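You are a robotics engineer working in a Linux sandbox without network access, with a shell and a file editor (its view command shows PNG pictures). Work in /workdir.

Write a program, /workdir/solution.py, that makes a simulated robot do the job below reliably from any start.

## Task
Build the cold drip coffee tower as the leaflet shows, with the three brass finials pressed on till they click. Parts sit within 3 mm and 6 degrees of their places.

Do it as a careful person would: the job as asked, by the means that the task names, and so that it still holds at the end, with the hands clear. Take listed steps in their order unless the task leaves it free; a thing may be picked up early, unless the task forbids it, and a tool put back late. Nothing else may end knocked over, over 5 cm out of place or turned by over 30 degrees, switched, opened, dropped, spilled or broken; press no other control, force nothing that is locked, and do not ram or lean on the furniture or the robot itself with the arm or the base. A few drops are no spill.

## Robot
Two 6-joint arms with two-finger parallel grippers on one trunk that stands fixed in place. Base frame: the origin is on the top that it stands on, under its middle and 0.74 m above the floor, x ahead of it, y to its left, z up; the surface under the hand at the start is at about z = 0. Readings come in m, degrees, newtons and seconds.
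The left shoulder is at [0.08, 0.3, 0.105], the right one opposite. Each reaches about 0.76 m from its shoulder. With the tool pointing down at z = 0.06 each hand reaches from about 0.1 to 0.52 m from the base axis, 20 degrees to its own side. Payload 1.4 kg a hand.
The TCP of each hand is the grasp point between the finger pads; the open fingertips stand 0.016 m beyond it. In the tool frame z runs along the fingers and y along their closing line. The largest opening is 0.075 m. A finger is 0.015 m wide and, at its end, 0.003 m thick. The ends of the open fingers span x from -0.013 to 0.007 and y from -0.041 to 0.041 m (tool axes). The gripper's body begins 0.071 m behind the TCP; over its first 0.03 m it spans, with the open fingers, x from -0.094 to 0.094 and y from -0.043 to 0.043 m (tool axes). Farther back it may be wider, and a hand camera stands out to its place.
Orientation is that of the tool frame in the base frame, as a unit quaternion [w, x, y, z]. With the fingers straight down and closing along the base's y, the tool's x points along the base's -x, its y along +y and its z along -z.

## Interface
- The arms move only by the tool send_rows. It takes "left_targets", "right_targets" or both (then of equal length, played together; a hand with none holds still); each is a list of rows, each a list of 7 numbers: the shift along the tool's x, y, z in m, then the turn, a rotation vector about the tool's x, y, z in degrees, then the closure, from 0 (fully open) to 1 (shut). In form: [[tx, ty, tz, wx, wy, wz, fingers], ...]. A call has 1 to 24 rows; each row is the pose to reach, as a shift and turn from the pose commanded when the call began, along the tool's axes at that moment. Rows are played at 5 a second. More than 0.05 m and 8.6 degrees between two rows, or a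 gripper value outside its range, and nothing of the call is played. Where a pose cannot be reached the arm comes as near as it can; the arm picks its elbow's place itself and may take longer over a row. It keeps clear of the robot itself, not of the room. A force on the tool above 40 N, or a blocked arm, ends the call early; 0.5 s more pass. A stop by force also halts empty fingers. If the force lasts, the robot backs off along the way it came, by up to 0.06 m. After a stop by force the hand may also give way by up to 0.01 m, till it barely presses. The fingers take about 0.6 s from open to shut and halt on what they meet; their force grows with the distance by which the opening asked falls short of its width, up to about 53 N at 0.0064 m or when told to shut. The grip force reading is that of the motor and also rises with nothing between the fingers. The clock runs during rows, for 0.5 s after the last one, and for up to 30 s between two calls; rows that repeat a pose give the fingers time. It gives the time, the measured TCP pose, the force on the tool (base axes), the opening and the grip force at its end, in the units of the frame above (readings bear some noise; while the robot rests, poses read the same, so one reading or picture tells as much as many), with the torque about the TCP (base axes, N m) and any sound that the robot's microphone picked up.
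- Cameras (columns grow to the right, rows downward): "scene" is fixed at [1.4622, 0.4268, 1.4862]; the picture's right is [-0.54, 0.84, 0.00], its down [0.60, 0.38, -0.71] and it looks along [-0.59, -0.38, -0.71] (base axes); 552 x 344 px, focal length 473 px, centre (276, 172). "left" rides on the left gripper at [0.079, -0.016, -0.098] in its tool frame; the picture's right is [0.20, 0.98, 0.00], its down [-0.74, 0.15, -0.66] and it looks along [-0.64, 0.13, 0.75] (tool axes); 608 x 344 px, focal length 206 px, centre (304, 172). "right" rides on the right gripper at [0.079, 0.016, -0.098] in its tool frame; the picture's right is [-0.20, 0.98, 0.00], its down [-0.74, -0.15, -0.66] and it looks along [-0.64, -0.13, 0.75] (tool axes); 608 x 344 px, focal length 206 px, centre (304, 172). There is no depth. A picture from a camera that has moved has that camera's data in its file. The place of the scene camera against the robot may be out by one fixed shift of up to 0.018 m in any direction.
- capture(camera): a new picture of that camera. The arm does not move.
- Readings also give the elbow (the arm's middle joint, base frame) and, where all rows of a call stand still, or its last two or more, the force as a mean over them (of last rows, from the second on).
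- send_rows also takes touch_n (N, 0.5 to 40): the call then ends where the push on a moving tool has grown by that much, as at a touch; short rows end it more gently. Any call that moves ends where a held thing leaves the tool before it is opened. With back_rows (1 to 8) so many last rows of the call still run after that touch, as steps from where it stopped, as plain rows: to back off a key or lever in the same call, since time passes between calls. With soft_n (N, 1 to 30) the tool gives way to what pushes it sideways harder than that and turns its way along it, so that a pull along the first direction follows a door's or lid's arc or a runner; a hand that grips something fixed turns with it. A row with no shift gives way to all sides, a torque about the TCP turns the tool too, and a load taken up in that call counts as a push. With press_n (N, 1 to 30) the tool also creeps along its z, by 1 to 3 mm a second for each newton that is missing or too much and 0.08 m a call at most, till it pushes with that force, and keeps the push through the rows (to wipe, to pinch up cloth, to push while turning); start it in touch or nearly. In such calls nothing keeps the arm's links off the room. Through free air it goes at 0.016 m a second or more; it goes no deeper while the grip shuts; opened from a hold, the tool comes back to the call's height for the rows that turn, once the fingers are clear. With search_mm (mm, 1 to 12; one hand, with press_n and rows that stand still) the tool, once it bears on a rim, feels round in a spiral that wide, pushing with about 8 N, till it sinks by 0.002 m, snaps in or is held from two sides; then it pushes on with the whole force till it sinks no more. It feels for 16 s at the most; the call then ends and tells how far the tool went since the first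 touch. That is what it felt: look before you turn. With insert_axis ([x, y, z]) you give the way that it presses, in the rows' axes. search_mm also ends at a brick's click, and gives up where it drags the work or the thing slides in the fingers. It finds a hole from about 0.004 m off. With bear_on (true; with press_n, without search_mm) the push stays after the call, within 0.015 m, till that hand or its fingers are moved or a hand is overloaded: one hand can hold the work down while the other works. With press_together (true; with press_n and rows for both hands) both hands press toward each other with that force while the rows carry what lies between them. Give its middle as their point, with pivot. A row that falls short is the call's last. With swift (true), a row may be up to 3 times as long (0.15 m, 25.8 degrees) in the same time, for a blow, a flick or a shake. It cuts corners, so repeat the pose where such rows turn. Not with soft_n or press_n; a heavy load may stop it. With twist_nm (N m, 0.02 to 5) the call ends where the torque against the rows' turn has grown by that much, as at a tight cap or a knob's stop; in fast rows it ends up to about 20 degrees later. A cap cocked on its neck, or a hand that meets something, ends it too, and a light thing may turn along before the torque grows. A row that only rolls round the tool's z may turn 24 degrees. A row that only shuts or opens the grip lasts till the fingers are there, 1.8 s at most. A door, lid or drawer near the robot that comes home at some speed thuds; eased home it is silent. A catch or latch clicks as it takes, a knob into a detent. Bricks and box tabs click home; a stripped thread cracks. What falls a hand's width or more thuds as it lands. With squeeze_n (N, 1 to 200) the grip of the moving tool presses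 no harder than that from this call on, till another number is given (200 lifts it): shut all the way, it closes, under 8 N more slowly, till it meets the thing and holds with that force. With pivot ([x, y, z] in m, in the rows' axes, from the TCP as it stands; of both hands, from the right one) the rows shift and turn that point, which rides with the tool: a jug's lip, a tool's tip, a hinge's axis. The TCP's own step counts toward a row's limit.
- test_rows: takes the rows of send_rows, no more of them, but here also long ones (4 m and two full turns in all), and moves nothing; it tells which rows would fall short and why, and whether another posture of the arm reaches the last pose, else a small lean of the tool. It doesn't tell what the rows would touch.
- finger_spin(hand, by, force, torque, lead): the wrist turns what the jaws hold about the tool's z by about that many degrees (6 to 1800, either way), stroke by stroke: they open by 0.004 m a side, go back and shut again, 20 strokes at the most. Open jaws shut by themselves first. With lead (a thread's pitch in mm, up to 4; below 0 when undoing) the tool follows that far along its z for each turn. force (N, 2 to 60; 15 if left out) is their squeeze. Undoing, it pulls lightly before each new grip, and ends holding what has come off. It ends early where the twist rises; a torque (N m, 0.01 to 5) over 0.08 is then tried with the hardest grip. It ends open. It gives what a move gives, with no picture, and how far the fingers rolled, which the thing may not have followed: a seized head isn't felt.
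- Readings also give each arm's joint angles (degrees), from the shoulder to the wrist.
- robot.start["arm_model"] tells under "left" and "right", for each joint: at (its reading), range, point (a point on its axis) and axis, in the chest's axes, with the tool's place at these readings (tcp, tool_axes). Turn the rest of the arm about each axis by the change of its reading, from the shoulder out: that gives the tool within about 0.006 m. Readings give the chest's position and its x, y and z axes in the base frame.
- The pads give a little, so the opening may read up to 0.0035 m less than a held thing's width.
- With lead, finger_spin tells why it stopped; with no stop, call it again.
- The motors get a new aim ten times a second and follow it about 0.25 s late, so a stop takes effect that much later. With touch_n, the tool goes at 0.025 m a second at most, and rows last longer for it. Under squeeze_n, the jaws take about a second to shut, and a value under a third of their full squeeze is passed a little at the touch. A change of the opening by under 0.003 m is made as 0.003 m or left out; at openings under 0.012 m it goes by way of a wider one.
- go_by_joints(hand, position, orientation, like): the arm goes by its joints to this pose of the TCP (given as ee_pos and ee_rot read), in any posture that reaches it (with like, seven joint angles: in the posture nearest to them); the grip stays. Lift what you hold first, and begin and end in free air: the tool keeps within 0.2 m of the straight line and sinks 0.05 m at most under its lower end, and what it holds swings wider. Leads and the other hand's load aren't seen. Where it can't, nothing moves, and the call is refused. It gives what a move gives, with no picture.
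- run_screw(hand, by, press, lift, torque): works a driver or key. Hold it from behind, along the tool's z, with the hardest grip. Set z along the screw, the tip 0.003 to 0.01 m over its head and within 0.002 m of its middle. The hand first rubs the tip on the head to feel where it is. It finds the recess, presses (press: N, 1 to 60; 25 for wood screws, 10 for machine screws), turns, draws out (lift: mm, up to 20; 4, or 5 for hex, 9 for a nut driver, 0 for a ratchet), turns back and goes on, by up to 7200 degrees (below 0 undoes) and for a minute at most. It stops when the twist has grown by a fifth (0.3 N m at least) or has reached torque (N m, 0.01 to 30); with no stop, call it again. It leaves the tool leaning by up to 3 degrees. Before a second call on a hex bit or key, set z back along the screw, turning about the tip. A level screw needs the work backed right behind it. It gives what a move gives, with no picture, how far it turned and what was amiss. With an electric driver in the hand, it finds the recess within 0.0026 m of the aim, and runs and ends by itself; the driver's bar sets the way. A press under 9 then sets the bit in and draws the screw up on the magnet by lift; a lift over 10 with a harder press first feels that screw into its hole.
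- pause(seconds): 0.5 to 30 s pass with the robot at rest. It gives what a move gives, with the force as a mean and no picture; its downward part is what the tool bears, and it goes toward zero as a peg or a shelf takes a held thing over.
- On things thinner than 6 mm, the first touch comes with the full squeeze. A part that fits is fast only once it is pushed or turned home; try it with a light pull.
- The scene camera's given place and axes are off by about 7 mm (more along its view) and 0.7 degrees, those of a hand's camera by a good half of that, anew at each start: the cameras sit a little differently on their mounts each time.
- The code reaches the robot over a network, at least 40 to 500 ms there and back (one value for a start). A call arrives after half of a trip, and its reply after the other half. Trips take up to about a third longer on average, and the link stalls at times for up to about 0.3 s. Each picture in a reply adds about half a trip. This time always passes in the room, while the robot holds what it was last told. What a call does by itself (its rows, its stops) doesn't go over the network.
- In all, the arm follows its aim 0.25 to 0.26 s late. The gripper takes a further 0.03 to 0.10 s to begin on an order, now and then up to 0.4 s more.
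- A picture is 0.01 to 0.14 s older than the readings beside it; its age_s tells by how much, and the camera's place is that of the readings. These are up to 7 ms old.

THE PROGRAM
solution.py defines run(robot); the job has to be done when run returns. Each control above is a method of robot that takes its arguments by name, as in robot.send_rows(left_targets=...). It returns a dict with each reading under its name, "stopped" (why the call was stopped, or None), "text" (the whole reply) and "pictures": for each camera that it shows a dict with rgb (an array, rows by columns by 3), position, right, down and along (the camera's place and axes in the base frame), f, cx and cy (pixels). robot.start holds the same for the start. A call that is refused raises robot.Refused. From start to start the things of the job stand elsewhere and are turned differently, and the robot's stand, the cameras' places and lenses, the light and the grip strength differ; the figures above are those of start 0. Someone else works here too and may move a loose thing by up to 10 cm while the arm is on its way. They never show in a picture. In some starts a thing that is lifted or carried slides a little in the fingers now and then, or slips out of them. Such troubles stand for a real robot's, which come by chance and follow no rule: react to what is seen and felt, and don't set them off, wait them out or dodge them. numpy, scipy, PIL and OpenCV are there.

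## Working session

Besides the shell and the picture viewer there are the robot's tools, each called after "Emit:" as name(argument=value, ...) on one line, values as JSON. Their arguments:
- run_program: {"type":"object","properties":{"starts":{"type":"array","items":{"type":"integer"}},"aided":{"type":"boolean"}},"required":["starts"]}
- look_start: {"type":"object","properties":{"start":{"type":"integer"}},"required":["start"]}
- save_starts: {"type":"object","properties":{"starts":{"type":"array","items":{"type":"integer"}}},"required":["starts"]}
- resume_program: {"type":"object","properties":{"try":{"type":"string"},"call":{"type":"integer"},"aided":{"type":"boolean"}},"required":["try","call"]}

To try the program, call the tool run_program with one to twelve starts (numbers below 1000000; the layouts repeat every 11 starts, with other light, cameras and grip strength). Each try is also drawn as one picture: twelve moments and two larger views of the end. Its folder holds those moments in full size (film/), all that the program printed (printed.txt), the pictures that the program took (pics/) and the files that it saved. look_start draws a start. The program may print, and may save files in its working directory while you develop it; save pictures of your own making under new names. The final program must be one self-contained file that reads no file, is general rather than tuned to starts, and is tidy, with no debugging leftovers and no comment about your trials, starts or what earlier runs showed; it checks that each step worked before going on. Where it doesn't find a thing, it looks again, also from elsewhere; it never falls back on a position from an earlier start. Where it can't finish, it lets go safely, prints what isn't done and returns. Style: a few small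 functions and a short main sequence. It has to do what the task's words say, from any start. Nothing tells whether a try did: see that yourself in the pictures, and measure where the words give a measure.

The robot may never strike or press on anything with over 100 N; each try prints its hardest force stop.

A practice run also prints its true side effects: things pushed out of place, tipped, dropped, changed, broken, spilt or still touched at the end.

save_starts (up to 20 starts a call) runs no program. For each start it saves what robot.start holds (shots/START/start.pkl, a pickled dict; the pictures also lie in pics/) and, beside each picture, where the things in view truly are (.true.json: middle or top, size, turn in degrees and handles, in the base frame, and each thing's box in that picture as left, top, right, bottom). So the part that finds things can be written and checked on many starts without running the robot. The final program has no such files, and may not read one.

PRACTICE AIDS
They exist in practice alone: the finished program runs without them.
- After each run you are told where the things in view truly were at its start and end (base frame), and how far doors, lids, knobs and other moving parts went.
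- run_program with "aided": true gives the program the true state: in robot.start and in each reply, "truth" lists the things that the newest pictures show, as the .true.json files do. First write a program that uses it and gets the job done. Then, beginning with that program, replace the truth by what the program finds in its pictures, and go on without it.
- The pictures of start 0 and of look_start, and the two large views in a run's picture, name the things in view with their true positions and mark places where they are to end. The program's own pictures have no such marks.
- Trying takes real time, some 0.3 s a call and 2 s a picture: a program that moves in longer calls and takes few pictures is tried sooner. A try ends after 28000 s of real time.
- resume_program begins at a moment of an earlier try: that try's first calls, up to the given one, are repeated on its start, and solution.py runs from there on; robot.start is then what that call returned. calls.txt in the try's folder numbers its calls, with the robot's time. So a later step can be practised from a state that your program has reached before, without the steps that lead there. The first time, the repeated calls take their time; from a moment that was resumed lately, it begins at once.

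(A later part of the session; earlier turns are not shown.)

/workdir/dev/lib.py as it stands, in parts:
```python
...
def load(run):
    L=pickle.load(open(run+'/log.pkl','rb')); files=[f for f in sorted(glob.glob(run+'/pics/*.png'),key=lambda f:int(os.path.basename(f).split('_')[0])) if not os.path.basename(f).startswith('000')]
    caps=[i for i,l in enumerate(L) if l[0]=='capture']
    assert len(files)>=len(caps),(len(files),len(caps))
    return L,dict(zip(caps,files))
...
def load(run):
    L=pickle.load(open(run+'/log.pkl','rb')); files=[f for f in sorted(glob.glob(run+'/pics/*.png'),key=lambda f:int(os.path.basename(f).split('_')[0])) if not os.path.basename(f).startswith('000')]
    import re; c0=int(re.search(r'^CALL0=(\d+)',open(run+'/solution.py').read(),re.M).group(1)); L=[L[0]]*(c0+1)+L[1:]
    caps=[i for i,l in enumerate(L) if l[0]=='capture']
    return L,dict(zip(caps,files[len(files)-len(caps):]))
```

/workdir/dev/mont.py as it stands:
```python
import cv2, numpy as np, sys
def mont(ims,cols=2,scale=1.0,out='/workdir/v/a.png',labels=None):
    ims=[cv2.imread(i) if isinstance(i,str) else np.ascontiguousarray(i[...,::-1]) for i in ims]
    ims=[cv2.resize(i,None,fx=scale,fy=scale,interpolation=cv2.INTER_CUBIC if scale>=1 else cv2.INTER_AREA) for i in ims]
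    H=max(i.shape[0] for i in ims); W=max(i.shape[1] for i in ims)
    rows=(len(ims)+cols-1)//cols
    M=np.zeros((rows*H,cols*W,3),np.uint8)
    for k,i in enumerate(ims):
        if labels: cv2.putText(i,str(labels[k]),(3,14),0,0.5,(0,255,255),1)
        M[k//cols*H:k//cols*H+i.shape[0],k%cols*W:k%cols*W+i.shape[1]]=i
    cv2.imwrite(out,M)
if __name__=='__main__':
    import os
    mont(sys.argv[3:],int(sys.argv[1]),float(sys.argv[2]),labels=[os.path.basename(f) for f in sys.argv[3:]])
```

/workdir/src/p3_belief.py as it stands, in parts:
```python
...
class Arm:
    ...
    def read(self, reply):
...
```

Emit:
run_program(starts=[11,12,13,14,15,16,17,18,19,20,21], aided=true)

```text
start 11: the program ran to its end; ended at 685 s after 481 calls; force stops 0; side effects: none; picture: runs/021_start11/film.png
truly, at the start (base frame, m): tower base middle [0.26, -0.222, 0.012], turned 88.0 degrees; drip dish middle [0.482, -0.194, 0.008], turned 124.0 degrees; small carafe middle [0.336, -0.058, 0.044], turned 60.0 degrees; white funnel middle [0.221, -0.066, 0.012], turned 111.0 degrees; pale post middle [0.345, -0.621, 0.091], turned 77.0 degrees; dark post middle [0.334, -0.67, 0.091], turned 77.0 degrees; pale post middle [0.297, -0.61, 0.091], turned 77.0 degrees; dark post middle [0.285, -0.659, 0.091], turned 77.0 degrees; pale post middle [0.248, -0.599, 0.091], turned 77.0 degrees; dark post middle [0.237, -0.647, 0.091], turned 77.0 degrees; tower shelf middle [0.448, -0.403, 0.006], turned 79.0 degrees; tower shelf middle [0.228, -0.442, 0.006], turned 87.0 degrees; coffee cylinder middle [0.463, -0.049, 0.048], turned 75.0 degrees; steel filter middle [0.334, 0.062, 0.031], turned 105.0 degrees; red spreader middle [0.189, 0.04, 0.01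], turned 107.0 degrees; water globe middle [0.433, 0.149, 0.049], turned 73.0 degrees
truly, at the end (base frame, m): tower base middle [0.275, -0.217, 0.012], turned 68.0 degrees; drip dish middle [0.29, -0.223, 0.027], turned 115.0 degrees; small carafe middle [0.291, -0.221, 0.066], turned 38.0 degrees; white funnel middle [0.292, -0.221, 0.114], turned 74.0 degrees; pale post middle [0.3, -0.29, 0.093], turned 114.0 degrees; dark post middle [0.228, -0.198, 0.23], turned -171.0 degrees; pale post middle [0.227, -0.198, 0.093], turned -127.0 degrees; dark post middle [0.343, -0.181, 0.23], turned 127.0 degrees; pale post middle [0.343, -0.181, 0.093], turned 114.0 degrees; dark post middle [0.3, -0.29, 0.23], turned 97.0 degrees; tower shelf middle [0.274, -0.217, 0.155], turned 68.0 degrees; tower shelf middle [0.228, -0.442, 0.006], turned 87.0 degrees; coffee cylinder middle [0.29, -0.223, 0.189], turned 85.0 degrees; steel filter middle [0.289, -0.224, 0.196], turned 69.0 degrees; red spreader middle [0.29, -0.223, 0.239], turned 56.0 degrees; water globe middle [0.433, 0.149, 0.049], turned 73.0 degrees
FAILED upper shelf Trouble('no way to hold the shelf')
cpu 91 real 609

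start 12: the program did not end by itself; ended at 65 s after 27 calls; force stops 0; side effects: none; picture: runs/021_start12/film.png
truly, at the start (base frame, m): tower base middle [0.219, -0.272, 0.012], turned 81.0 degrees; drip dish middle [0.428, -0.171, 0.008], turned 99.0 degrees; small carafe middle [0.303, -0.104, 0.044], turned 74.0 degrees; white funnel middle [0.204, -0.096, 0.012], turned 115.0 degrees; pale post middle [0.241, -0.617, 0.091], turned 99.0 degrees; dark post middle [0.249, -0.667, 0.091], turned 99.0 degrees; pale post middle [0.191, -0.625, 0.091], turned 99.0 degrees; dark post middle [0.199, -0.675, 0.091], turned 99.0 degrees; pale post middle [0.142, -0.633, 0.091], turned 99.0 degrees; dark post middle [0.15, -0.683, 0.091], turned 99.0 degrees; tower shelf middle [0.403, -0.516, 0.006], turned 101.0 degrees; tower shelf middle [0.165, -0.475, 0.006], turned 93.0 degrees; coffee cylinder middle [0.436, 0.003, 0.048], turned 103.0 degrees; steel filter middle [0.335, 0.007, 0.031], turned 76.0 degrees; red spreader middle [0.189, 0.018, 0.01], turned 89.0 degrees; water globe middle [0.397, 0.11, 0.049], turned 104.0 degrees
truly, at the end (base frame, m): tower base middle [0.219, -0.272, 0.012], turned 81.0 degrees; drip dish middle [0.428, -0.171, 0.008], turned 99.0 degrees; small carafe middle [0.303, -0.104, 0.044], turned 74.0 degrees; white funnel middle [0.204, -0.096, 0.012], turned 115.0 degrees; pale post middle [0.241, -0.617, 0.091], turned 99.0 degrees; dark post middle [0.249, -0.667, 0.091], turned 99.0 degrees; pale post middle [0.191, -0.625, 0.091], turned 99.0 degrees; dark post middle [0.199, -0.675, 0.091], turned 99.0 degrees; pale post middle [0.142, -0.633, 0.091], turned 99.0 degrees; dark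 post middle [0.15, -0.683, 0.091], turned 99.0 degrees; tower shelf middle [0.403, -0.516, 0.006], turned 101.0 degrees; tower shelf middle [0.165, -0.475, 0.006], turned 93.0 degrees; coffee cylinder middle [0.436, 0.003, 0.048], turned 103.0 degrees; steel filter middle [0.335, 0.007, 0.031], turned 76.0 degrees; red spreader middle [0.189, 0.018, 0.01], turned 89.0 degrees; water globe middle [0.397, 0.11, 0.049], turned 104.0 degrees

start 13: the program ran to its end; ended at 976 s after 642 calls; force stops 0; side effects: none; picture: runs/021_start13/film.png
truly, at the start (base frame, m): tower base middle [0.298, -0.283, 0.012], turned 87.0 degrees; drip dish middle [0.414, -0.106, 0.008], turned 89.0 degrees; small carafe middle [0.306, -0.13, 0.044], turned 101.0 degrees; white funnel middle [0.128, -0.193, 0.012], turned 62.0 degrees; pale post middle [0.226, -0.615, 0.091], turned 105.0 degrees; dark post middle [0.239, -0.663, 0.091], turned 105.0 degrees; pale post middle [0.177, -0.628, 0.091], turned 105.0 degrees; dark post middle [0.19, -0.676, 0.091], turned 105.0 degrees; pale post middle [0.129, -0.641, 0.091], turned 105.0 degrees; dark post middle [0.142, -0.689, 0.091], turned 105.0 degrees; tower shelf middle [0.386, -0.496, 0.006], turned 87.0 degrees; tower shelf middle [0.208, -0.475, 0.006], turned 90.0 degrees; coffee cylinder middle [0.445, -0.005, 0.048], turned 103.0 degrees; red spreader middle [0.201, 0.007, 0.01], turned 98.0 degrees; water globe middle [0.405, 0.136, 0.049], turned 75.0 degrees; drip needle middle [0.096, -0.703, 0.065], turned 105.0 degrees
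truly, at the end (base frame, m): tower base middle [0.296, -0.275, 0.012], turned 72.0 degrees; drip dish middle [0.312, -0.281, 0.027], turned 55.0 degrees; small carafe middle [0.314, -0.28, 0.066], turned 70.0 degrees; white funnel middle [0.315, -0.28, 0.114], turned 59.0 degrees; pale post middle [0.326, -0.347, 0.093], turned 103.0 degrees; dark post middle [0.326, -0.346, 0.23], turned -123.0 degrees; dark post middle [0.362, -0.235, 0.23], turned -107.0 degrees; pale post middle [0.362, -0.235, 0.093], turned -93.0 degrees; dark post middle [0.247, -0.259, 0.23], turned -122.0 degrees; tower shelf middle [0.296, -0.275, 0.155], turned 72.0 degrees; tower shelf middle [0.296, -0.275, 0.282], turned 72.0 degrees; coffee cylinder middle [0.311, -0.281, 0.189], turned 69.0 degrees; steel filter middle [0.31, -0.28, 0.196], turned 19.0 degrees; red spreader middle [0.311, -0.281, 0.239], turned 34.0 degrees; water globe middle [0.405, 0.136, 0.049], turned 75.0 degrees; globe lid middle [0.191, 0.121, 0.009], turned 116.0 degrees
FAILED finial 3 Slipped('stopped in row 10 (right hand): the held thing left the tool; the commanded pose is now the measured one')
cpu 100 real 782

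start 14: the program did not end by itself; ended at 57 s after 24 calls; force stops 0; side effects: none; picture: runs/021_start14/film.png
truly, at the start (base frame, m): tower base middle [0.24, -0.267, 0.012], turned 101.0 degrees; drip dish middle [0.398, -0.137, 0.008], turned 84.0 degrees; small carafe middle [0.294, -0.092, 0.044], turned 98.0 degrees; pale post middle [0.359, -0.615, 0.091], turned 86.0 degrees; dark post middle [0.356, -0.664, 0.091], turned 86.0 degrees; pale post middle [0.31, -0.611, 0.091], turned 86.0 degrees; dark post middle [0.306, -0.661, 0.091], turned 86.0 degrees; pale post middle [0.26, -0.607, 0.091], turned 86.0 degrees; dark post middle [0.256, -0.657, 0.091], turned 86.0 degrees; tower shelf middle [0.411, -0.471, 0.006], turned 96.0 degrees; tower shelf middle [0.217, -0.481, 0.006], turned 90.0 degrees; coffee cylinder middle [0.391, 0.05, 0.048], turned 94.0 degrees; steel filter middle [0.298, 0.016, 0.031], turned 107.0 degrees; red spreader middle [0.146, 0.017, 0.01], turned 101.0 degrees; water globe middle [0.4, 0.15, 0.049], turned 82.0 degrees; globe lid middle [0.144, 0.107, 0.009], turned 63.0 degrees
truly, at the end (base frame, m): tower base middle [0.24, -0.267, 0.012], turned 101.0 degrees; drip dish middle [0.398, -0.137, 0.008], turned 84.0 degrees; small carafe middle [0.294, -0.092, 0.044], turned 98.0 degrees; white funnel middle [0.183, -0.113, 0.012], turned 79.0 degrees; pale post middle [0.359, -0.615, 0.091], turned 86.0 degrees; dark post middle [0.356, -0.664, 0.091], turned 86.0 degrees; pale post middle [0.31, -0.611, 0.091], turned 86.0 degrees; dark post middle [0.306, -0.661, 0.091], turned 86.0 degrees; pale post middle [0.26, -0.607, 0.091], turned 86.0 degrees; dark post middle [0.256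, -0.657, 0.091], turned 86.0 degrees; tower shelf middle [0.411, -0.471, 0.006], turned 96.0 degrees; tower shelf middle [0.217, -0.481, 0.006], turned 90.0 degrees; coffee cylinder middle [0.391, 0.05, 0.048], turned 94.0 degrees; steel filter middle [0.298, 0.016, 0.031], turned 107.0 degrees; red spreader middle [0.146, 0.017, 0.01], turned 101.0 degrees; water globe middle [0.4, 0.15, 0.049], turned 82.0 degrees

start 15: the program did not end by itself; ended at 62 s after 24 calls; force stops 0; side effects: none; picture: runs/021_start15/film.png
truly, at the start (base frame, m): tower base middle [0.253, -0.288, 0.012], turned 87.0 degrees; drip dish middle [0.451, -0.189, 0.008], turned 92.0 degrees; small carafe middle [0.277, -0.106, 0.044], turned 70.0 degrees; white funnel middle [0.159, -0.109, 0.012], turned 74.0 degrees; pale post middle [0.243, -0.641, 0.091], turned 96.0 degrees; dark post middle [0.248, -0.691, 0.091], turned 96.0 degrees; pale post middle [0.193, -0.646, 0.091], turned 96.0 degrees; dark post middle [0.198, -0.696, 0.091], turned 96.0 degrees; pale post middle [0.144, -0.651, 0.091], turned 96.0 degrees; dark post middle [0.148, -0.701, 0.091], turned 96.0 degrees; tower shelf middle [0.397, -0.514, 0.006], turned 84.0 degrees; tower shelf middle [0.19, -0.507, 0.006], turned 91.0 degrees; coffee cylinder middle [0.443, -0.058, 0.048], turned 75.0 degrees; red spreader middle [0.191, 0.018, 0.01], turned 71.0 degrees; water globe middle [0.408, 0.143, 0.049], turned 69.0 degrees; globe lid middle [0.255, 0.147, 0.009], turned 73.0 degrees
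truly, at the end (base frame, m): tower base middle [0.253, -0.288, 0.012], turned 87.0 degrees; drip dish middle [0.451, -0.189, 0.008], turned 92.0 degrees; small carafe middle [0.277, -0.106, 0.044], turned 70.0 degrees; white funnel middle [0.159, -0.109, 0.012], turned 74.0 degrees; pale post middle [0.243, -0.641, 0.091], turned 96.0 degrees; dark post middle [0.248, -0.691, 0.091], turned 96.0 degrees; pale post middle [0.193, -0.646, 0.091], turned 96.0 degrees; dark post middle [0.198, -0.696, 0.091], turned 96.0 degrees; pale post middle [0.144, -0.651, 0.091], turned 96.0 degrees; dark post middle [0.148, -0.701, 0.091], turned 96.0 degrees; tower shelf middle [0.397, -0.514, 0.006], turned 84.0 degrees; tower shelf middle [0.19, -0.507, 0.006], turned 91.0 degrees; coffee cylinder middle [0.443, -0.058, 0.048], turned 75.0 degrees; steel filter middle [0.297, 0.019, 0.031], turned 65.0 degrees; red spreader middle [0.191, 0.018, 0.01], turned 71.0 degrees; water globe middle [0.408, 0.143, 0.049], turned 69.0 degrees

start 16: the program did not end by itself; ended at 72 s after 27 calls; force stops 0; side effects: none; picture: runs/021_start16/film.png
truly, at the start (base frame, m): tower base middle [0.231, -0.28, 0.012], turned 100.0 degrees; drip dish middle [0.335, -0.112, 0.008], turned 84.0 degrees; small carafe middle [0.196, -0.09, 0.044], turned 98.0 degrees; white funnel middle [0.003, -0.172, 0.012], turned 61.0 degrees; pale post middle [0.164, -0.597, 0.091], turned 92.0 degrees; dark post middle [0.166, -0.647, 0.091], turned 92.0 degrees; pale post middle [0.114, -0.599, 0.091], turned 92.0 degrees; dark post middle [0.116, -0.649, 0.091], turned 92.0 degrees; pale post middle [0.064, -0.6, 0.091], turned 92.0 degrees; dark post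 middle [0.066, -0.65, 0.091], turned 92.0 degrees; tower shelf middle [0.299, -0.496, 0.006], turned 87.0 degrees; tower shelf middle [0.108, -0.475, 0.006], turned 90.0 degrees; coffee cylinder middle [0.314, -0.013, 0.048], turned 93.0 degrees; steel filter middle [0.21, 0.017, 0.031], turned 78.0 degrees; red spreader middle [0.1, -0.004, 0.01], turned 118.0 degrees; water globe middle [0.325, 0.098, 0.049], turned 62.0 degrees
truly, at the end (base frame, m): tower base middle [0.231, -0.28, 0.012], turned 100.0 degrees; drip dish middle [0.335, -0.112, 0.008], turned 84.0 degrees; small carafe middle [0.196, -0.09, 0.044], turned 98.0 degrees; pale post middle [0.164, -0.597, 0.091], turned 92.0 degrees; dark post middle [0.166, -0.647, 0.091], turned 92.0 degrees; pale post middle [0.114, -0.599, 0.091], turned 92.0 degrees; dark post middle [0.116, -0.649, 0.091], turned 92.0 degrees; pale post middle [0.064, -0.6, 0.091], turned 92.0 degrees; dark post middle [0.066, -0.65, 0.091], turned 92.0 degrees; tower shelf middle [0.299, -0.496, 0.006], turned 87.0 degrees; tower shelf middle [0.108, -0.475, 0.006], turned 90.0 degrees; coffee cylinder middle [0.314, -0.013, 0.048], turned 93.0 degrees; steel filter middle [0.21, 0.017, 0.031], turned 78.0 degrees; red spreader middle [0.1, -0.004, 0.01], turned 118.0 degrees; water globe middle [0.325, 0.098, 0.049], turned 62.0 degrees; globe lid middle [0.105, 0.079, 0.009], turned 90.0 degrees

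start 17: the program did not end by itself; ended at 73 s after 26 calls; force stops 0; side effects: none; picture: runs/021_start17/film.png
truly, at the start (base frame, m): tower base middle [0.305, -0.274, 0.012], turned 92.0 degrees; drip dish middle [0.394, -0.122, 0.008], turned 94.0 degrees; small carafe middle [0.291, -0.117, 0.044], turned 73.0 degrees; white funnel middle [0.199, -0.107, 0.012], turned 81.0 degrees; pale post middle [0.268, -0.6, 0.091], turned 92.0 degrees; dark post middle [0.27, -0.65, 0.091], turned 92.0 degrees; pale post middle [0.218, -0.602, 0.091], turned 92.0 degrees; dark post middle [0.22, -0.652, 0.091], turned 92.0 degrees; pale post middle [0.168, -0.604, 0.091], turned 92.0 degrees; dark post middle [0.17, -0.654, 0.091], turned 92.0 degrees; tower shelf middle [0.396, -0.493, 0.006], turned 93.0 degrees; tower shelf middle [0.184, -0.465, 0.006], turned 90.0 degrees; coffee cylinder middle [0.416, -0.024, 0.048], turned 101.0 degrees; water globe middle [0.395, 0.108, 0.049], turned 114.0 degrees; globe lid middle [0.264, 0.096, 0.009], turned 92.0 degrees; drip needle middle [0.122, -0.656, 0.065], turned 92.0 degrees
truly, at the end (base frame, m): tower base middle [0.305, -0.274, 0.012], turned 92.0 degrees; drip dish middle [0.394, -0.122, 0.008], turned 94.0 degrees; small carafe middle [0.291, -0.117, 0.044], turned 73.0 degrees; white funnel middle [0.199, -0.107, 0.012], turned 81.0 degrees; pale post middle [0.268, -0.6, 0.091], turned 92.0 degrees; dark post middle [0.27, -0.65, 0.091], turned 92.0 degrees; pale post middle [0.218, -0.602, 0.091], turned 92.0 degrees; dark post middle [0.22, -0.652, 0.091], turned 92.0 degrees; pale post middle [0.168, -0.604, 0.091], turned 92.0 degrees; dark post middle [0.17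, -0.654, 0.091], turned 92.0 degrees; tower shelf middle [0.396, -0.493, 0.006], turned 93.0 degrees; tower shelf middle [0.184, -0.465, 0.006], turned 90.0 degrees; coffee cylinder middle [0.416, -0.024, 0.048], turned 101.0 degrees; steel filter middle [0.333, 0.008, 0.031], turned 97.0 degrees; red spreader middle [0.155, 0.013, 0.01], turned 110.0 degrees; water globe middle [0.395, 0.108, 0.049], turned 114.0 degrees

start 18: the program ran to its end; ended at 158 s after 52 calls; force stops 0; side effects: none; picture: runs/021_start18/film.png
truly, at the start (base frame, m): tower base middle [0.26, -0.216, 0.012], turned 96.0 degrees; drip dish middle [0.404, -0.051, 0.008], turned 74.0 degrees; small carafe middle [0.438, -0.177, 0.044], turned 86.0 degrees; white funnel middle [0.19, -0.057, 0.012], turned 87.0 degrees; pale post middle [0.305, -0.578, 0.091], turned 120.0 degrees; dark post middle [0.33, -0.621, 0.091], turned 120.0 degrees; pale post middle [0.262, -0.603, 0.091], turned 120.0 degrees; dark post middle [0.287, -0.646, 0.091], turned 120.0 degrees; pale post middle [0.219, -0.628, 0.091], turned 120.0 degrees; dark post middle [0.244, -0.671, 0.091], turned 120.0 degrees; tower shelf middle [0.447, -0.346, 0.006], turned 83.0 degrees; tower shelf middle [0.226, -0.43, 0.006], turned 97.0 degrees; coffee cylinder middle [0.488, 0.07, 0.048], turned 94.0 degrees; steel filter middle [0.371, 0.051, 0.031], turned 117.0 degrees; red spreader middle [0.27, 0.026, 0.01], turned 60.0 degrees; water globe middle [0.47, 0.159, 0.049], turned 88.0 degrees
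truly, at the end (base frame, m): tower base middle [0.26, -0.216, 0.012], turned 96.0 degrees; drip dish middle [0.404, -0.051, 0.008], turned 74.0 degrees; small carafe middle [0.438, -0.177, 0.044], turned 86.0 degrees; white funnel middle [0.19, -0.057, 0.012], turned 87.0 degrees; pale post middle [0.305, -0.578, 0.091], turned 120.0 degrees; dark post middle [0.33, -0.621, 0.091], turned 120.0 degrees; pale post middle [0.262, -0.603, 0.091], turned 120.0 degrees; dark post middle [0.287, -0.646, 0.091], turned 120.0 degrees; pale post middle [0.219, -0.628, 0.091], turned 120.0 degrees; dark post middle [0.244, -0.671, 0.091], turned 120.0 degrees; tower shelf middle [0.447, -0.346, 0.006], turned 83.0 degrees; tower shelf middle [0.226, -0.43, 0.006], turned 97.0 degrees; coffee cylinder middle [0.488, 0.07, 0.048], turned 94.0 degrees; steel filter middle [0.371, 0.051, 0.031], turned 117.0 degrees; red spreader middle [0.27, 0.026, 0.01], turned 60.0 degrees; water globe middle [0.47, 0.159, 0.049], turned 88.0 degrees
FAILED None Unreachable('no free way for the arm')
cpu 57 real 208

start 19: the program did not end by itself; ended at 66 s after 26 calls; force stops 0; side effects: none; picture: runs/021_start19/film.png
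truly, at the start (base frame, m): tower base middle [0.245, -0.266, 0.012], turned 95.0 degrees; drip dish middle [0.429, -0.214, 0.008], turned 107.0 degrees; small carafe middle [0.274, -0.114, 0.044], turned 106.0 degrees; white funnel middle [0.111, -0.158, 0.012], turned 81.0 degrees; pale post middle [0.354, -0.635, 0.091], turned 78.0 degrees; dark post middle [0.344, -0.684, 0.091], turned 78.0 degrees; pale post middle [0.305, -0.625, 0.091], turned 78.0 degrees; dark post middle [0.295, -0.673, 0.091], turned 78.0 degrees; pale post middle [0.257, -0.614, 0.091], turned 78.0 degrees; dark post middle [0.246, -0.663, 0.091], turned 78.0 degrees; tower shelf middle [0.42, -0.451, 0.006], turned 91.0 degrees; tower shelf middle [0.182, -0.468, 0.006], turned 99.0 degrees; coffee cylinder middle [0.435, -0.042, 0.048], turned 94.0 degrees; steel filter middle [0.319, 0.009, 0.031], turned 86.0 degrees; red spreader middle [0.102, -0.073, 0.01], turned 100.0 degrees; water globe middle [0.373, 0.141, 0.049], turned 112.0 degrees
truly, at the end (base frame, m): tower base middle [0.245, -0.266, 0.012], turned 95.0 degrees; drip dish middle [0.429, -0.214, 0.008], turned 107.0 degrees; small carafe middle [0.274, -0.114, 0.044], turned 106.0 degrees; white funnel middle [0.111, -0.158, 0.012], turned 81.0 degrees; pale post middle [0.354, -0.635, 0.091], turned 78.0 degrees; dark post middle [0.344, -0.684, 0.091], turned 78.0 degrees; pale post middle [0.305, -0.625, 0.091], turned 78.0 degrees; dark post middle [0.295, -0.673, 0.091], turned 78.0 degrees; pale post middle [0.257, -0.614, 0.091], turned 78.0 degrees; dark post middle [0.246, -0.663, 0.091], turned 78.0 degrees; tower shelf middle [0.42, -0.451, 0.006], turned 91.0 degrees; tower shelf middle [0.182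, -0.468, 0.006], turned 99.0 degrees; coffee cylinder middle [0.435, -0.042, 0.048], turned 94.0 degrees; steel filter middle [0.319, 0.009, 0.031], turned 86.0 degrees; red spreader middle [0.102, -0.073, 0.01], turned 100.0 degrees; water globe middle [0.373, 0.141, 0.049], turned 112.0 degrees

start 20: the program did not end by itself; ended at 51 s after 24 calls; force stops 0; side effects: none; picture: runs/021_start20/film.png
truly, at the start (base frame, m): tower base middle [0.232, -0.283, 0.012], turned 93.0 degrees; drip dish middle [0.286, -0.115, 0.008], turned 79.0 degrees; small carafe middle [0.176, -0.121, 0.044], turned 112.0 degrees; white funnel middle [-0.048, -0.234, 0.012], turned 69.0 degrees; pale post middle [0.249, -0.635, 0.091], turned 100.0 degrees; dark post middle [0.257, -0.684, 0.091], turned 100.0 degrees; pale post middle [0.2, -0.643, 0.091], turned 100.0 degrees; dark post middle [0.208, -0.693, 0.091], turned 100.0 degrees; pale post middle [0.15, -0.652, 0.091], turned 100.0 degrees; dark post middle [0.159, -0.701, 0.091], turned 100.0 degrees; tower shelf middle [0.284, -0.476, 0.006], turned 93.0 degrees; tower shelf middle [0.074, -0.477, 0.006], turned 86.0 degrees; coffee cylinder middle [0.313, 0.005, 0.048], turned 85.0 degrees; steel filter middle [0.198, 0.001, 0.031], turned 101.0 degrees; water globe middle [0.316, 0.106, 0.049], turned 82.0 degrees; globe lid middle [0.077, 0.082, 0.009], turned 75.0 degrees
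truly, at the end (base frame, m): tower base middle [0.232, -0.283, 0.012], turned 93.0 degrees; drip dish middle [0.286, -0.115, 0.008], turned 79.0 degrees; small carafe middle [0.176, -0.121, 0.044], turned 112.0 degrees; white funnel middle [-0.048, -0.234, 0.012], turned 69.0 degrees; pale post middle [0.249, -0.635, 0.091], turned 100.0 degrees; dark post middle [0.257, -0.684, 0.091], turned 100.0 degrees; pale post middle [0.2, -0.643, 0.091], turned 100.0 degrees; dark post middle [0.208, -0.693, 0.091], turned 100.0 degrees; pale post middle [0.15, -0.652, 0.091], turned 100.0 degrees; dark post middle [0.159, -0.701, 0.091], turned 100.0 degrees; tower shelf middle [0.284, -0.476, 0.006], turned 93.0 degrees; tower shelf middle [0.074, -0.477, 0.006], turned 86.0 degrees; coffee cylinder middle [0.313, 0.005, 0.048], turned 85.0 degrees; steel filter middle [0.198, 0.001, 0.031], turned 101.0 degrees; red spreader middle [0.106, -0.008, 0.01], turned 100.0 degrees; water globe middle [0.316, 0.106, 0.049], turned 82.0 degrees

start 21: the program did not end by itself; ended at 59 s after 24 calls; force stops 0; side effects: none; picture: runs/021_start21/film.png
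truly, at the start (base frame, m): tower base middle [0.307, -0.285, 0.012], turned 95.0 degrees; drip dish middle [0.412, -0.109, 0.008], turned 98.0 degrees; white funnel middle [0.135, -0.096, 0.012], turned 68.0 degrees; pale post middle [0.28, -0.614, 0.091], turned 104.0 degrees; dark post middle [0.291, -0.663, 0.091], turned 104.0 degrees; pale post middle [0.231, -0.626, 0.091], turned 104.0 degrees; dark post middle [0.243, -0.674, 0.091], turned 104.0 degrees; pale post middle [0.182, -0.638, 0.091], turned 104.0 degrees; dark post middle [0.194, -0.686, 0.091], turned 104.0 degrees; tower shelf middle [0.404, -0.485, 0.006], turned 91.0 degrees; tower shelf middle [0.13, -0.473, 0.006], turned 89.0 degrees; coffee cylinder middle [0.388, -0.008, 0.048], turned 86.0 degrees; steel filter middle [0.295, 0.02, 0.031], turned 100.0 degrees; water globe middle [0.351, 0.139, 0.049], turned 90.0 degrees; globe lid middle [0.214, 0.128, 0.009], turned 87.0 degrees; drip needle middle [0.148, -0.699, 0.065], turned 104.0 degrees
truly, at the end (base frame, m): tower base middle [0.307, -0.285, 0.012], turned 95.0 degrees; drip dish middle [0.412, -0.109, 0.008], turned 98.0 degrees; small carafe middle [0.292, -0.085, 0.044], turned 90.0 degrees; white funnel middle [0.135, -0.096, 0.012], turned 68.0 degrees; pale post middle [0.28, -0.614, 0.091], turned 104.0 degrees; dark post middle [0.291, -0.663, 0.091], turned 104.0 degrees; pale post middle [0.231, -0.626, 0.091], turned 104.0 degrees; dark post middle [0.243, -0.674, 0.091], turned 104.0 degrees; pale post middle [0.182, -0.638, 0.091], turned 104.0 degrees; dark post middle [0.194, -0.686, 0.091], turned 104.0 degrees; tower shelf middle [0.404, -0.485, 0.006], turned 91.0 degrees; tower shelf middle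 [0.13, -0.473, 0.006], turned 89.0 degrees; coffee cylinder middle [0.388, -0.008, 0.048], turned 86.0 degrees; steel filter middle [0.295, 0.02, 0.031], turned 100.0 degrees; red spreader middle [0.173, 0.016, 0.01], turned 86.0 degrees; water globe middle [0.351, 0.139, 0.049], turned 90.0 degrees
```

```bash
cd /workdir; ls runs/021_start12 runs/021_start14; cat runs/021_start12/printed.txt | tail -5; cat runs/021_start12/say.txt | cut -c1-300; dmesg 2>/dev/null | tail -3; cat /sys/fs/cgroup/memory.events /sys/fs/cgroup/memory.max /sys/fs/cgroup/memory.peak 2>/dev/null; free -m; echo; tail -25 runs/021_start13/say.txt | cut -c1-200; echo; cat runs/021_start18/say.txt | cut -c1-330
```

```text
runs/021_start12:
calls.txt
film
film.png
pics
printed.txt
say.txt
snap
solution.py

runs/021_start14:
calls.txt
film
film.png
pics
printed.txt
say.txt
snap
solution.py
[27 65s 117r] find base:0.49@0.17,-0.50 base:0.41@0.45,-0.56 shel:0.89@0.16,-0.50 shel:0.93@0.42,-0.53 shel:0.43@0.24,-0.26 shel:0.39@0.25,-0.31
               total        used        free      shared  buff/cache   available
Mem:            3984         353        3226          13         628        3631
Swap:              0           0           0

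[629 952s 771r] STEP finial 3
[630 956s 772r] choose finial [48.      0.7594  0.9985] [ 0.1488 -0.7347  0.0213]
[634 965s 776r] pick 0.92 [ 0.3 -1.2 40.7 -7.5 -2.1  4.5]
[636 967s 777r] pick 1.0 [ 0.1  1.  17.3  3.6  5.7 -5.1]
[638 970s 778r] closed 0.0204 [ 0.1  0.9 -1.2  1.4 -4.8 -2.6]
[640 972s 780r] lifted 0.0204 [0.72] [-1.5 -0.8  0.4 -0.1 -7.1  0.7]
[641 975s 782r] STOPPED stopped in row 10 (right hand): the held thing left the tool; the commanded pose is now the measured one
[641 975s 782r] TEXT heard: thud
[641 975s 782r] Traceback (most recent call last):
  File "solution.py", line 1523, in run
    build(scene,step)
    ~~~~~^^^^^^^^^^^^
  File "solution.py", line 1452, in build
    place(scene, part, seat)
    ~~~~~^^^^^^^^^^^^^^^^^^^
  File "solution.py", line 1348, in place
    travel(scene, arm, arm.reach(arm.relieved(above @ hold, above)))
    ~~~~~~^^^^^^^^^^^^^^^^^^^^^^^^^^^^^^^^^^^^^^^^^^^^^^^^^^^^^^^^^^
  File "solution.py", line 903, in travel
    send(scene, arm, [arm.reading_for(fine[row]) + lag * (1 - row / len(fine)) for row in [*rows, len(fine) - 1]])
    ~~~~^^^^^^^^^^^^^^^^^^^^^^^^^^^^^^^^^^^^^^^^^^^^^^^^^^^^^^^^^^^^^^^^^^^^^^^^^^^^^^^^^^^^^^^^^^^^^^^^^^^^^^^^^^
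  File "solution.py", line 888, in send
    raise (Slipped if arm.load and arm.opening < 0.5 * arm.width else Trouble)(reply['stopped'])
<run_path>.Slipped: stopped in row 10 (right hand): the held thing left the tool; the commanded pose is now the measured one


[25 62s 122r] find base:0.71@0.27,-0.21 base:0.41@0.24,-0.44 base:0.53@0.47,-0.35 base:0.36@0.29,-0.62 shel:0.94@0.24,-0.42 shel:0.94@0.45,-0.34 shel:0.60@0.26,-0.21 shel:0.35@0.30,-0.61
[25 62s 145r] find rack:0.70@0.27,-0.66
[25 62s 157r] find drip:0.83@0.40,-0.05 funn:0.82@0.18,-0.06 funn:0.48@0.36,0.05 funn:0.49@0.26,0.02 funn:0.43@0.21,0.17 filt:0.82@0.36,0.05 spre:0.86@0.26,0.03 lid:0.82@0.20,0.17 lid:0.85@0.19,0.16
[25 62s 164r] find cara:0.83@0.43,-0.17 cara:0.45@0.47,0.16 cara:0.47@0.45,0.15 coff:0.48@0.45,0.16 coff:0.44@0.41,-0.17 coff:0.77@0.48,0.07 coff:0.49@0.41,-0.16 glob:0.80@0.46,0.16 glob:0.53@0.42,-0.17 glob:0.77@0.44,0.16 glob:0.41@0.41,-0.16
[25 62s 168r] find 
[25 62s 168r] survey ['leaflet'] [('rack', array([ 0.27 , -0.661]), 30)]
[49 148s 203r] find leaf:0.59@0.12,-0.53 leaf:0.46@0.12,-0.36
[49 148s 204r] survey [] [('rack', array([ 0.269, -0.661]), 30), ('leaflet', array([ 0.121, -0.538]), 0)]
[50 156s 206r] drag -9.048300769665781 [ 0.2701 -0.2149  0.    ] [ 0.0112 -0.0005  0.      0.      0.     -0.4189]
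[51 157s 207r] Traceback (most recent call last):
  File "solution.py", line 1519, in run
    if not any(t.built=='drip dish' for t in scene.things): make_room(scene)
                                                            ~~~~~~~~~^^^^^^^
  File "solution.py", line 1438, in make_room
    drag(scene, base, goal)
    ~~~~^^^^^^^^^^^^^^^^^^^
  File "solution.py", line 1423, in drag
    take_hold(scene, base, hold)
    ~~~~~~~~~^^^^^^^^^^^^^^^^^^^
  File "solution.py", line 1205, in take_hold
    travel(scene, arm, arm.reach(arm.relieved(above, above)))
    ~~~~~~^^^^^^^^^^^^^^^^^^^^^^^^^^^^^^^^^^^^^^^^^^^^^^^^^^^
  File "solution.py", line 894, in travel
    path = route(Space(scene, arm), arm.true_joints, goal)
  File "solution.py", line 805, in route
    raise Unreachable('no free way for the arm')
<run_path>.Unreachable: no free way for the arm
```

```bash
cd /workdir; export OMP_NUM_THREADS=1 OPENBLAS_NUM_THREADS=1; ls runs/021_start13/film; python3 - <<'E'
exec(open('/workdir/dev/lib.py').read())
L,f=load('runs/021_start13')
for i in (639,641): r=L[i][2]; print(r['time_s'],r['right_ee_pos'],r['right_opening'],r['right_grip_force'],len(L[i][1]['right_targets']))
a=cv2.imread(sorted(glob.glob('runs/021_start13/film/*'))[-1]); b=cv2.imread(f[642]); print(a.shape)
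mont([cv2.resize(a[...,::-1],(1104,688)),cv2.resize(b[...,::-1],(1104,688))],1,1)
E
grep -h "survey\|leaf" runs/021_start1[13]/say.txt | cut -c1-250
```

```text
00_0s.png
01_42s.png
02_67s.png
03_139s.png
04_180s.png
05_257s.png
06_320s.png
07_442s.png
08_546s.png
09_761s.png
10_895s.png
11_976s.png
971.5 [0.1609, -0.7363, 0.0646] 0.0204 58.0 6
975.1 [0.2241, -0.6654, 0.266] 0.0 42.4 24
(400, 640, 3)
[27 74s 162r] find rack:0.69@0.26,-0.66 rack:0.35@0.20,-0.62 leaf:0.58@0.07,-0.62 leaf:0.45@0.11,-0.44
[27 74s 187r] survey [] [('rack', array([ 0.254, -0.652]), -13), ('leaflet', array([ 0.061, -0.637]), -15)]
[26 72s 154r] find rack:0.67@0.16,-0.69 rack:0.41@0.19,-0.64 leaf:0.68@-0.01,-0.53 leaf:0.51@0.02,-0.70
[26 72s 177r] survey [] [('rack', array([ 0.167, -0.687]), 15), ('leaflet', array([-0.01 , -0.533]), 6)]
```

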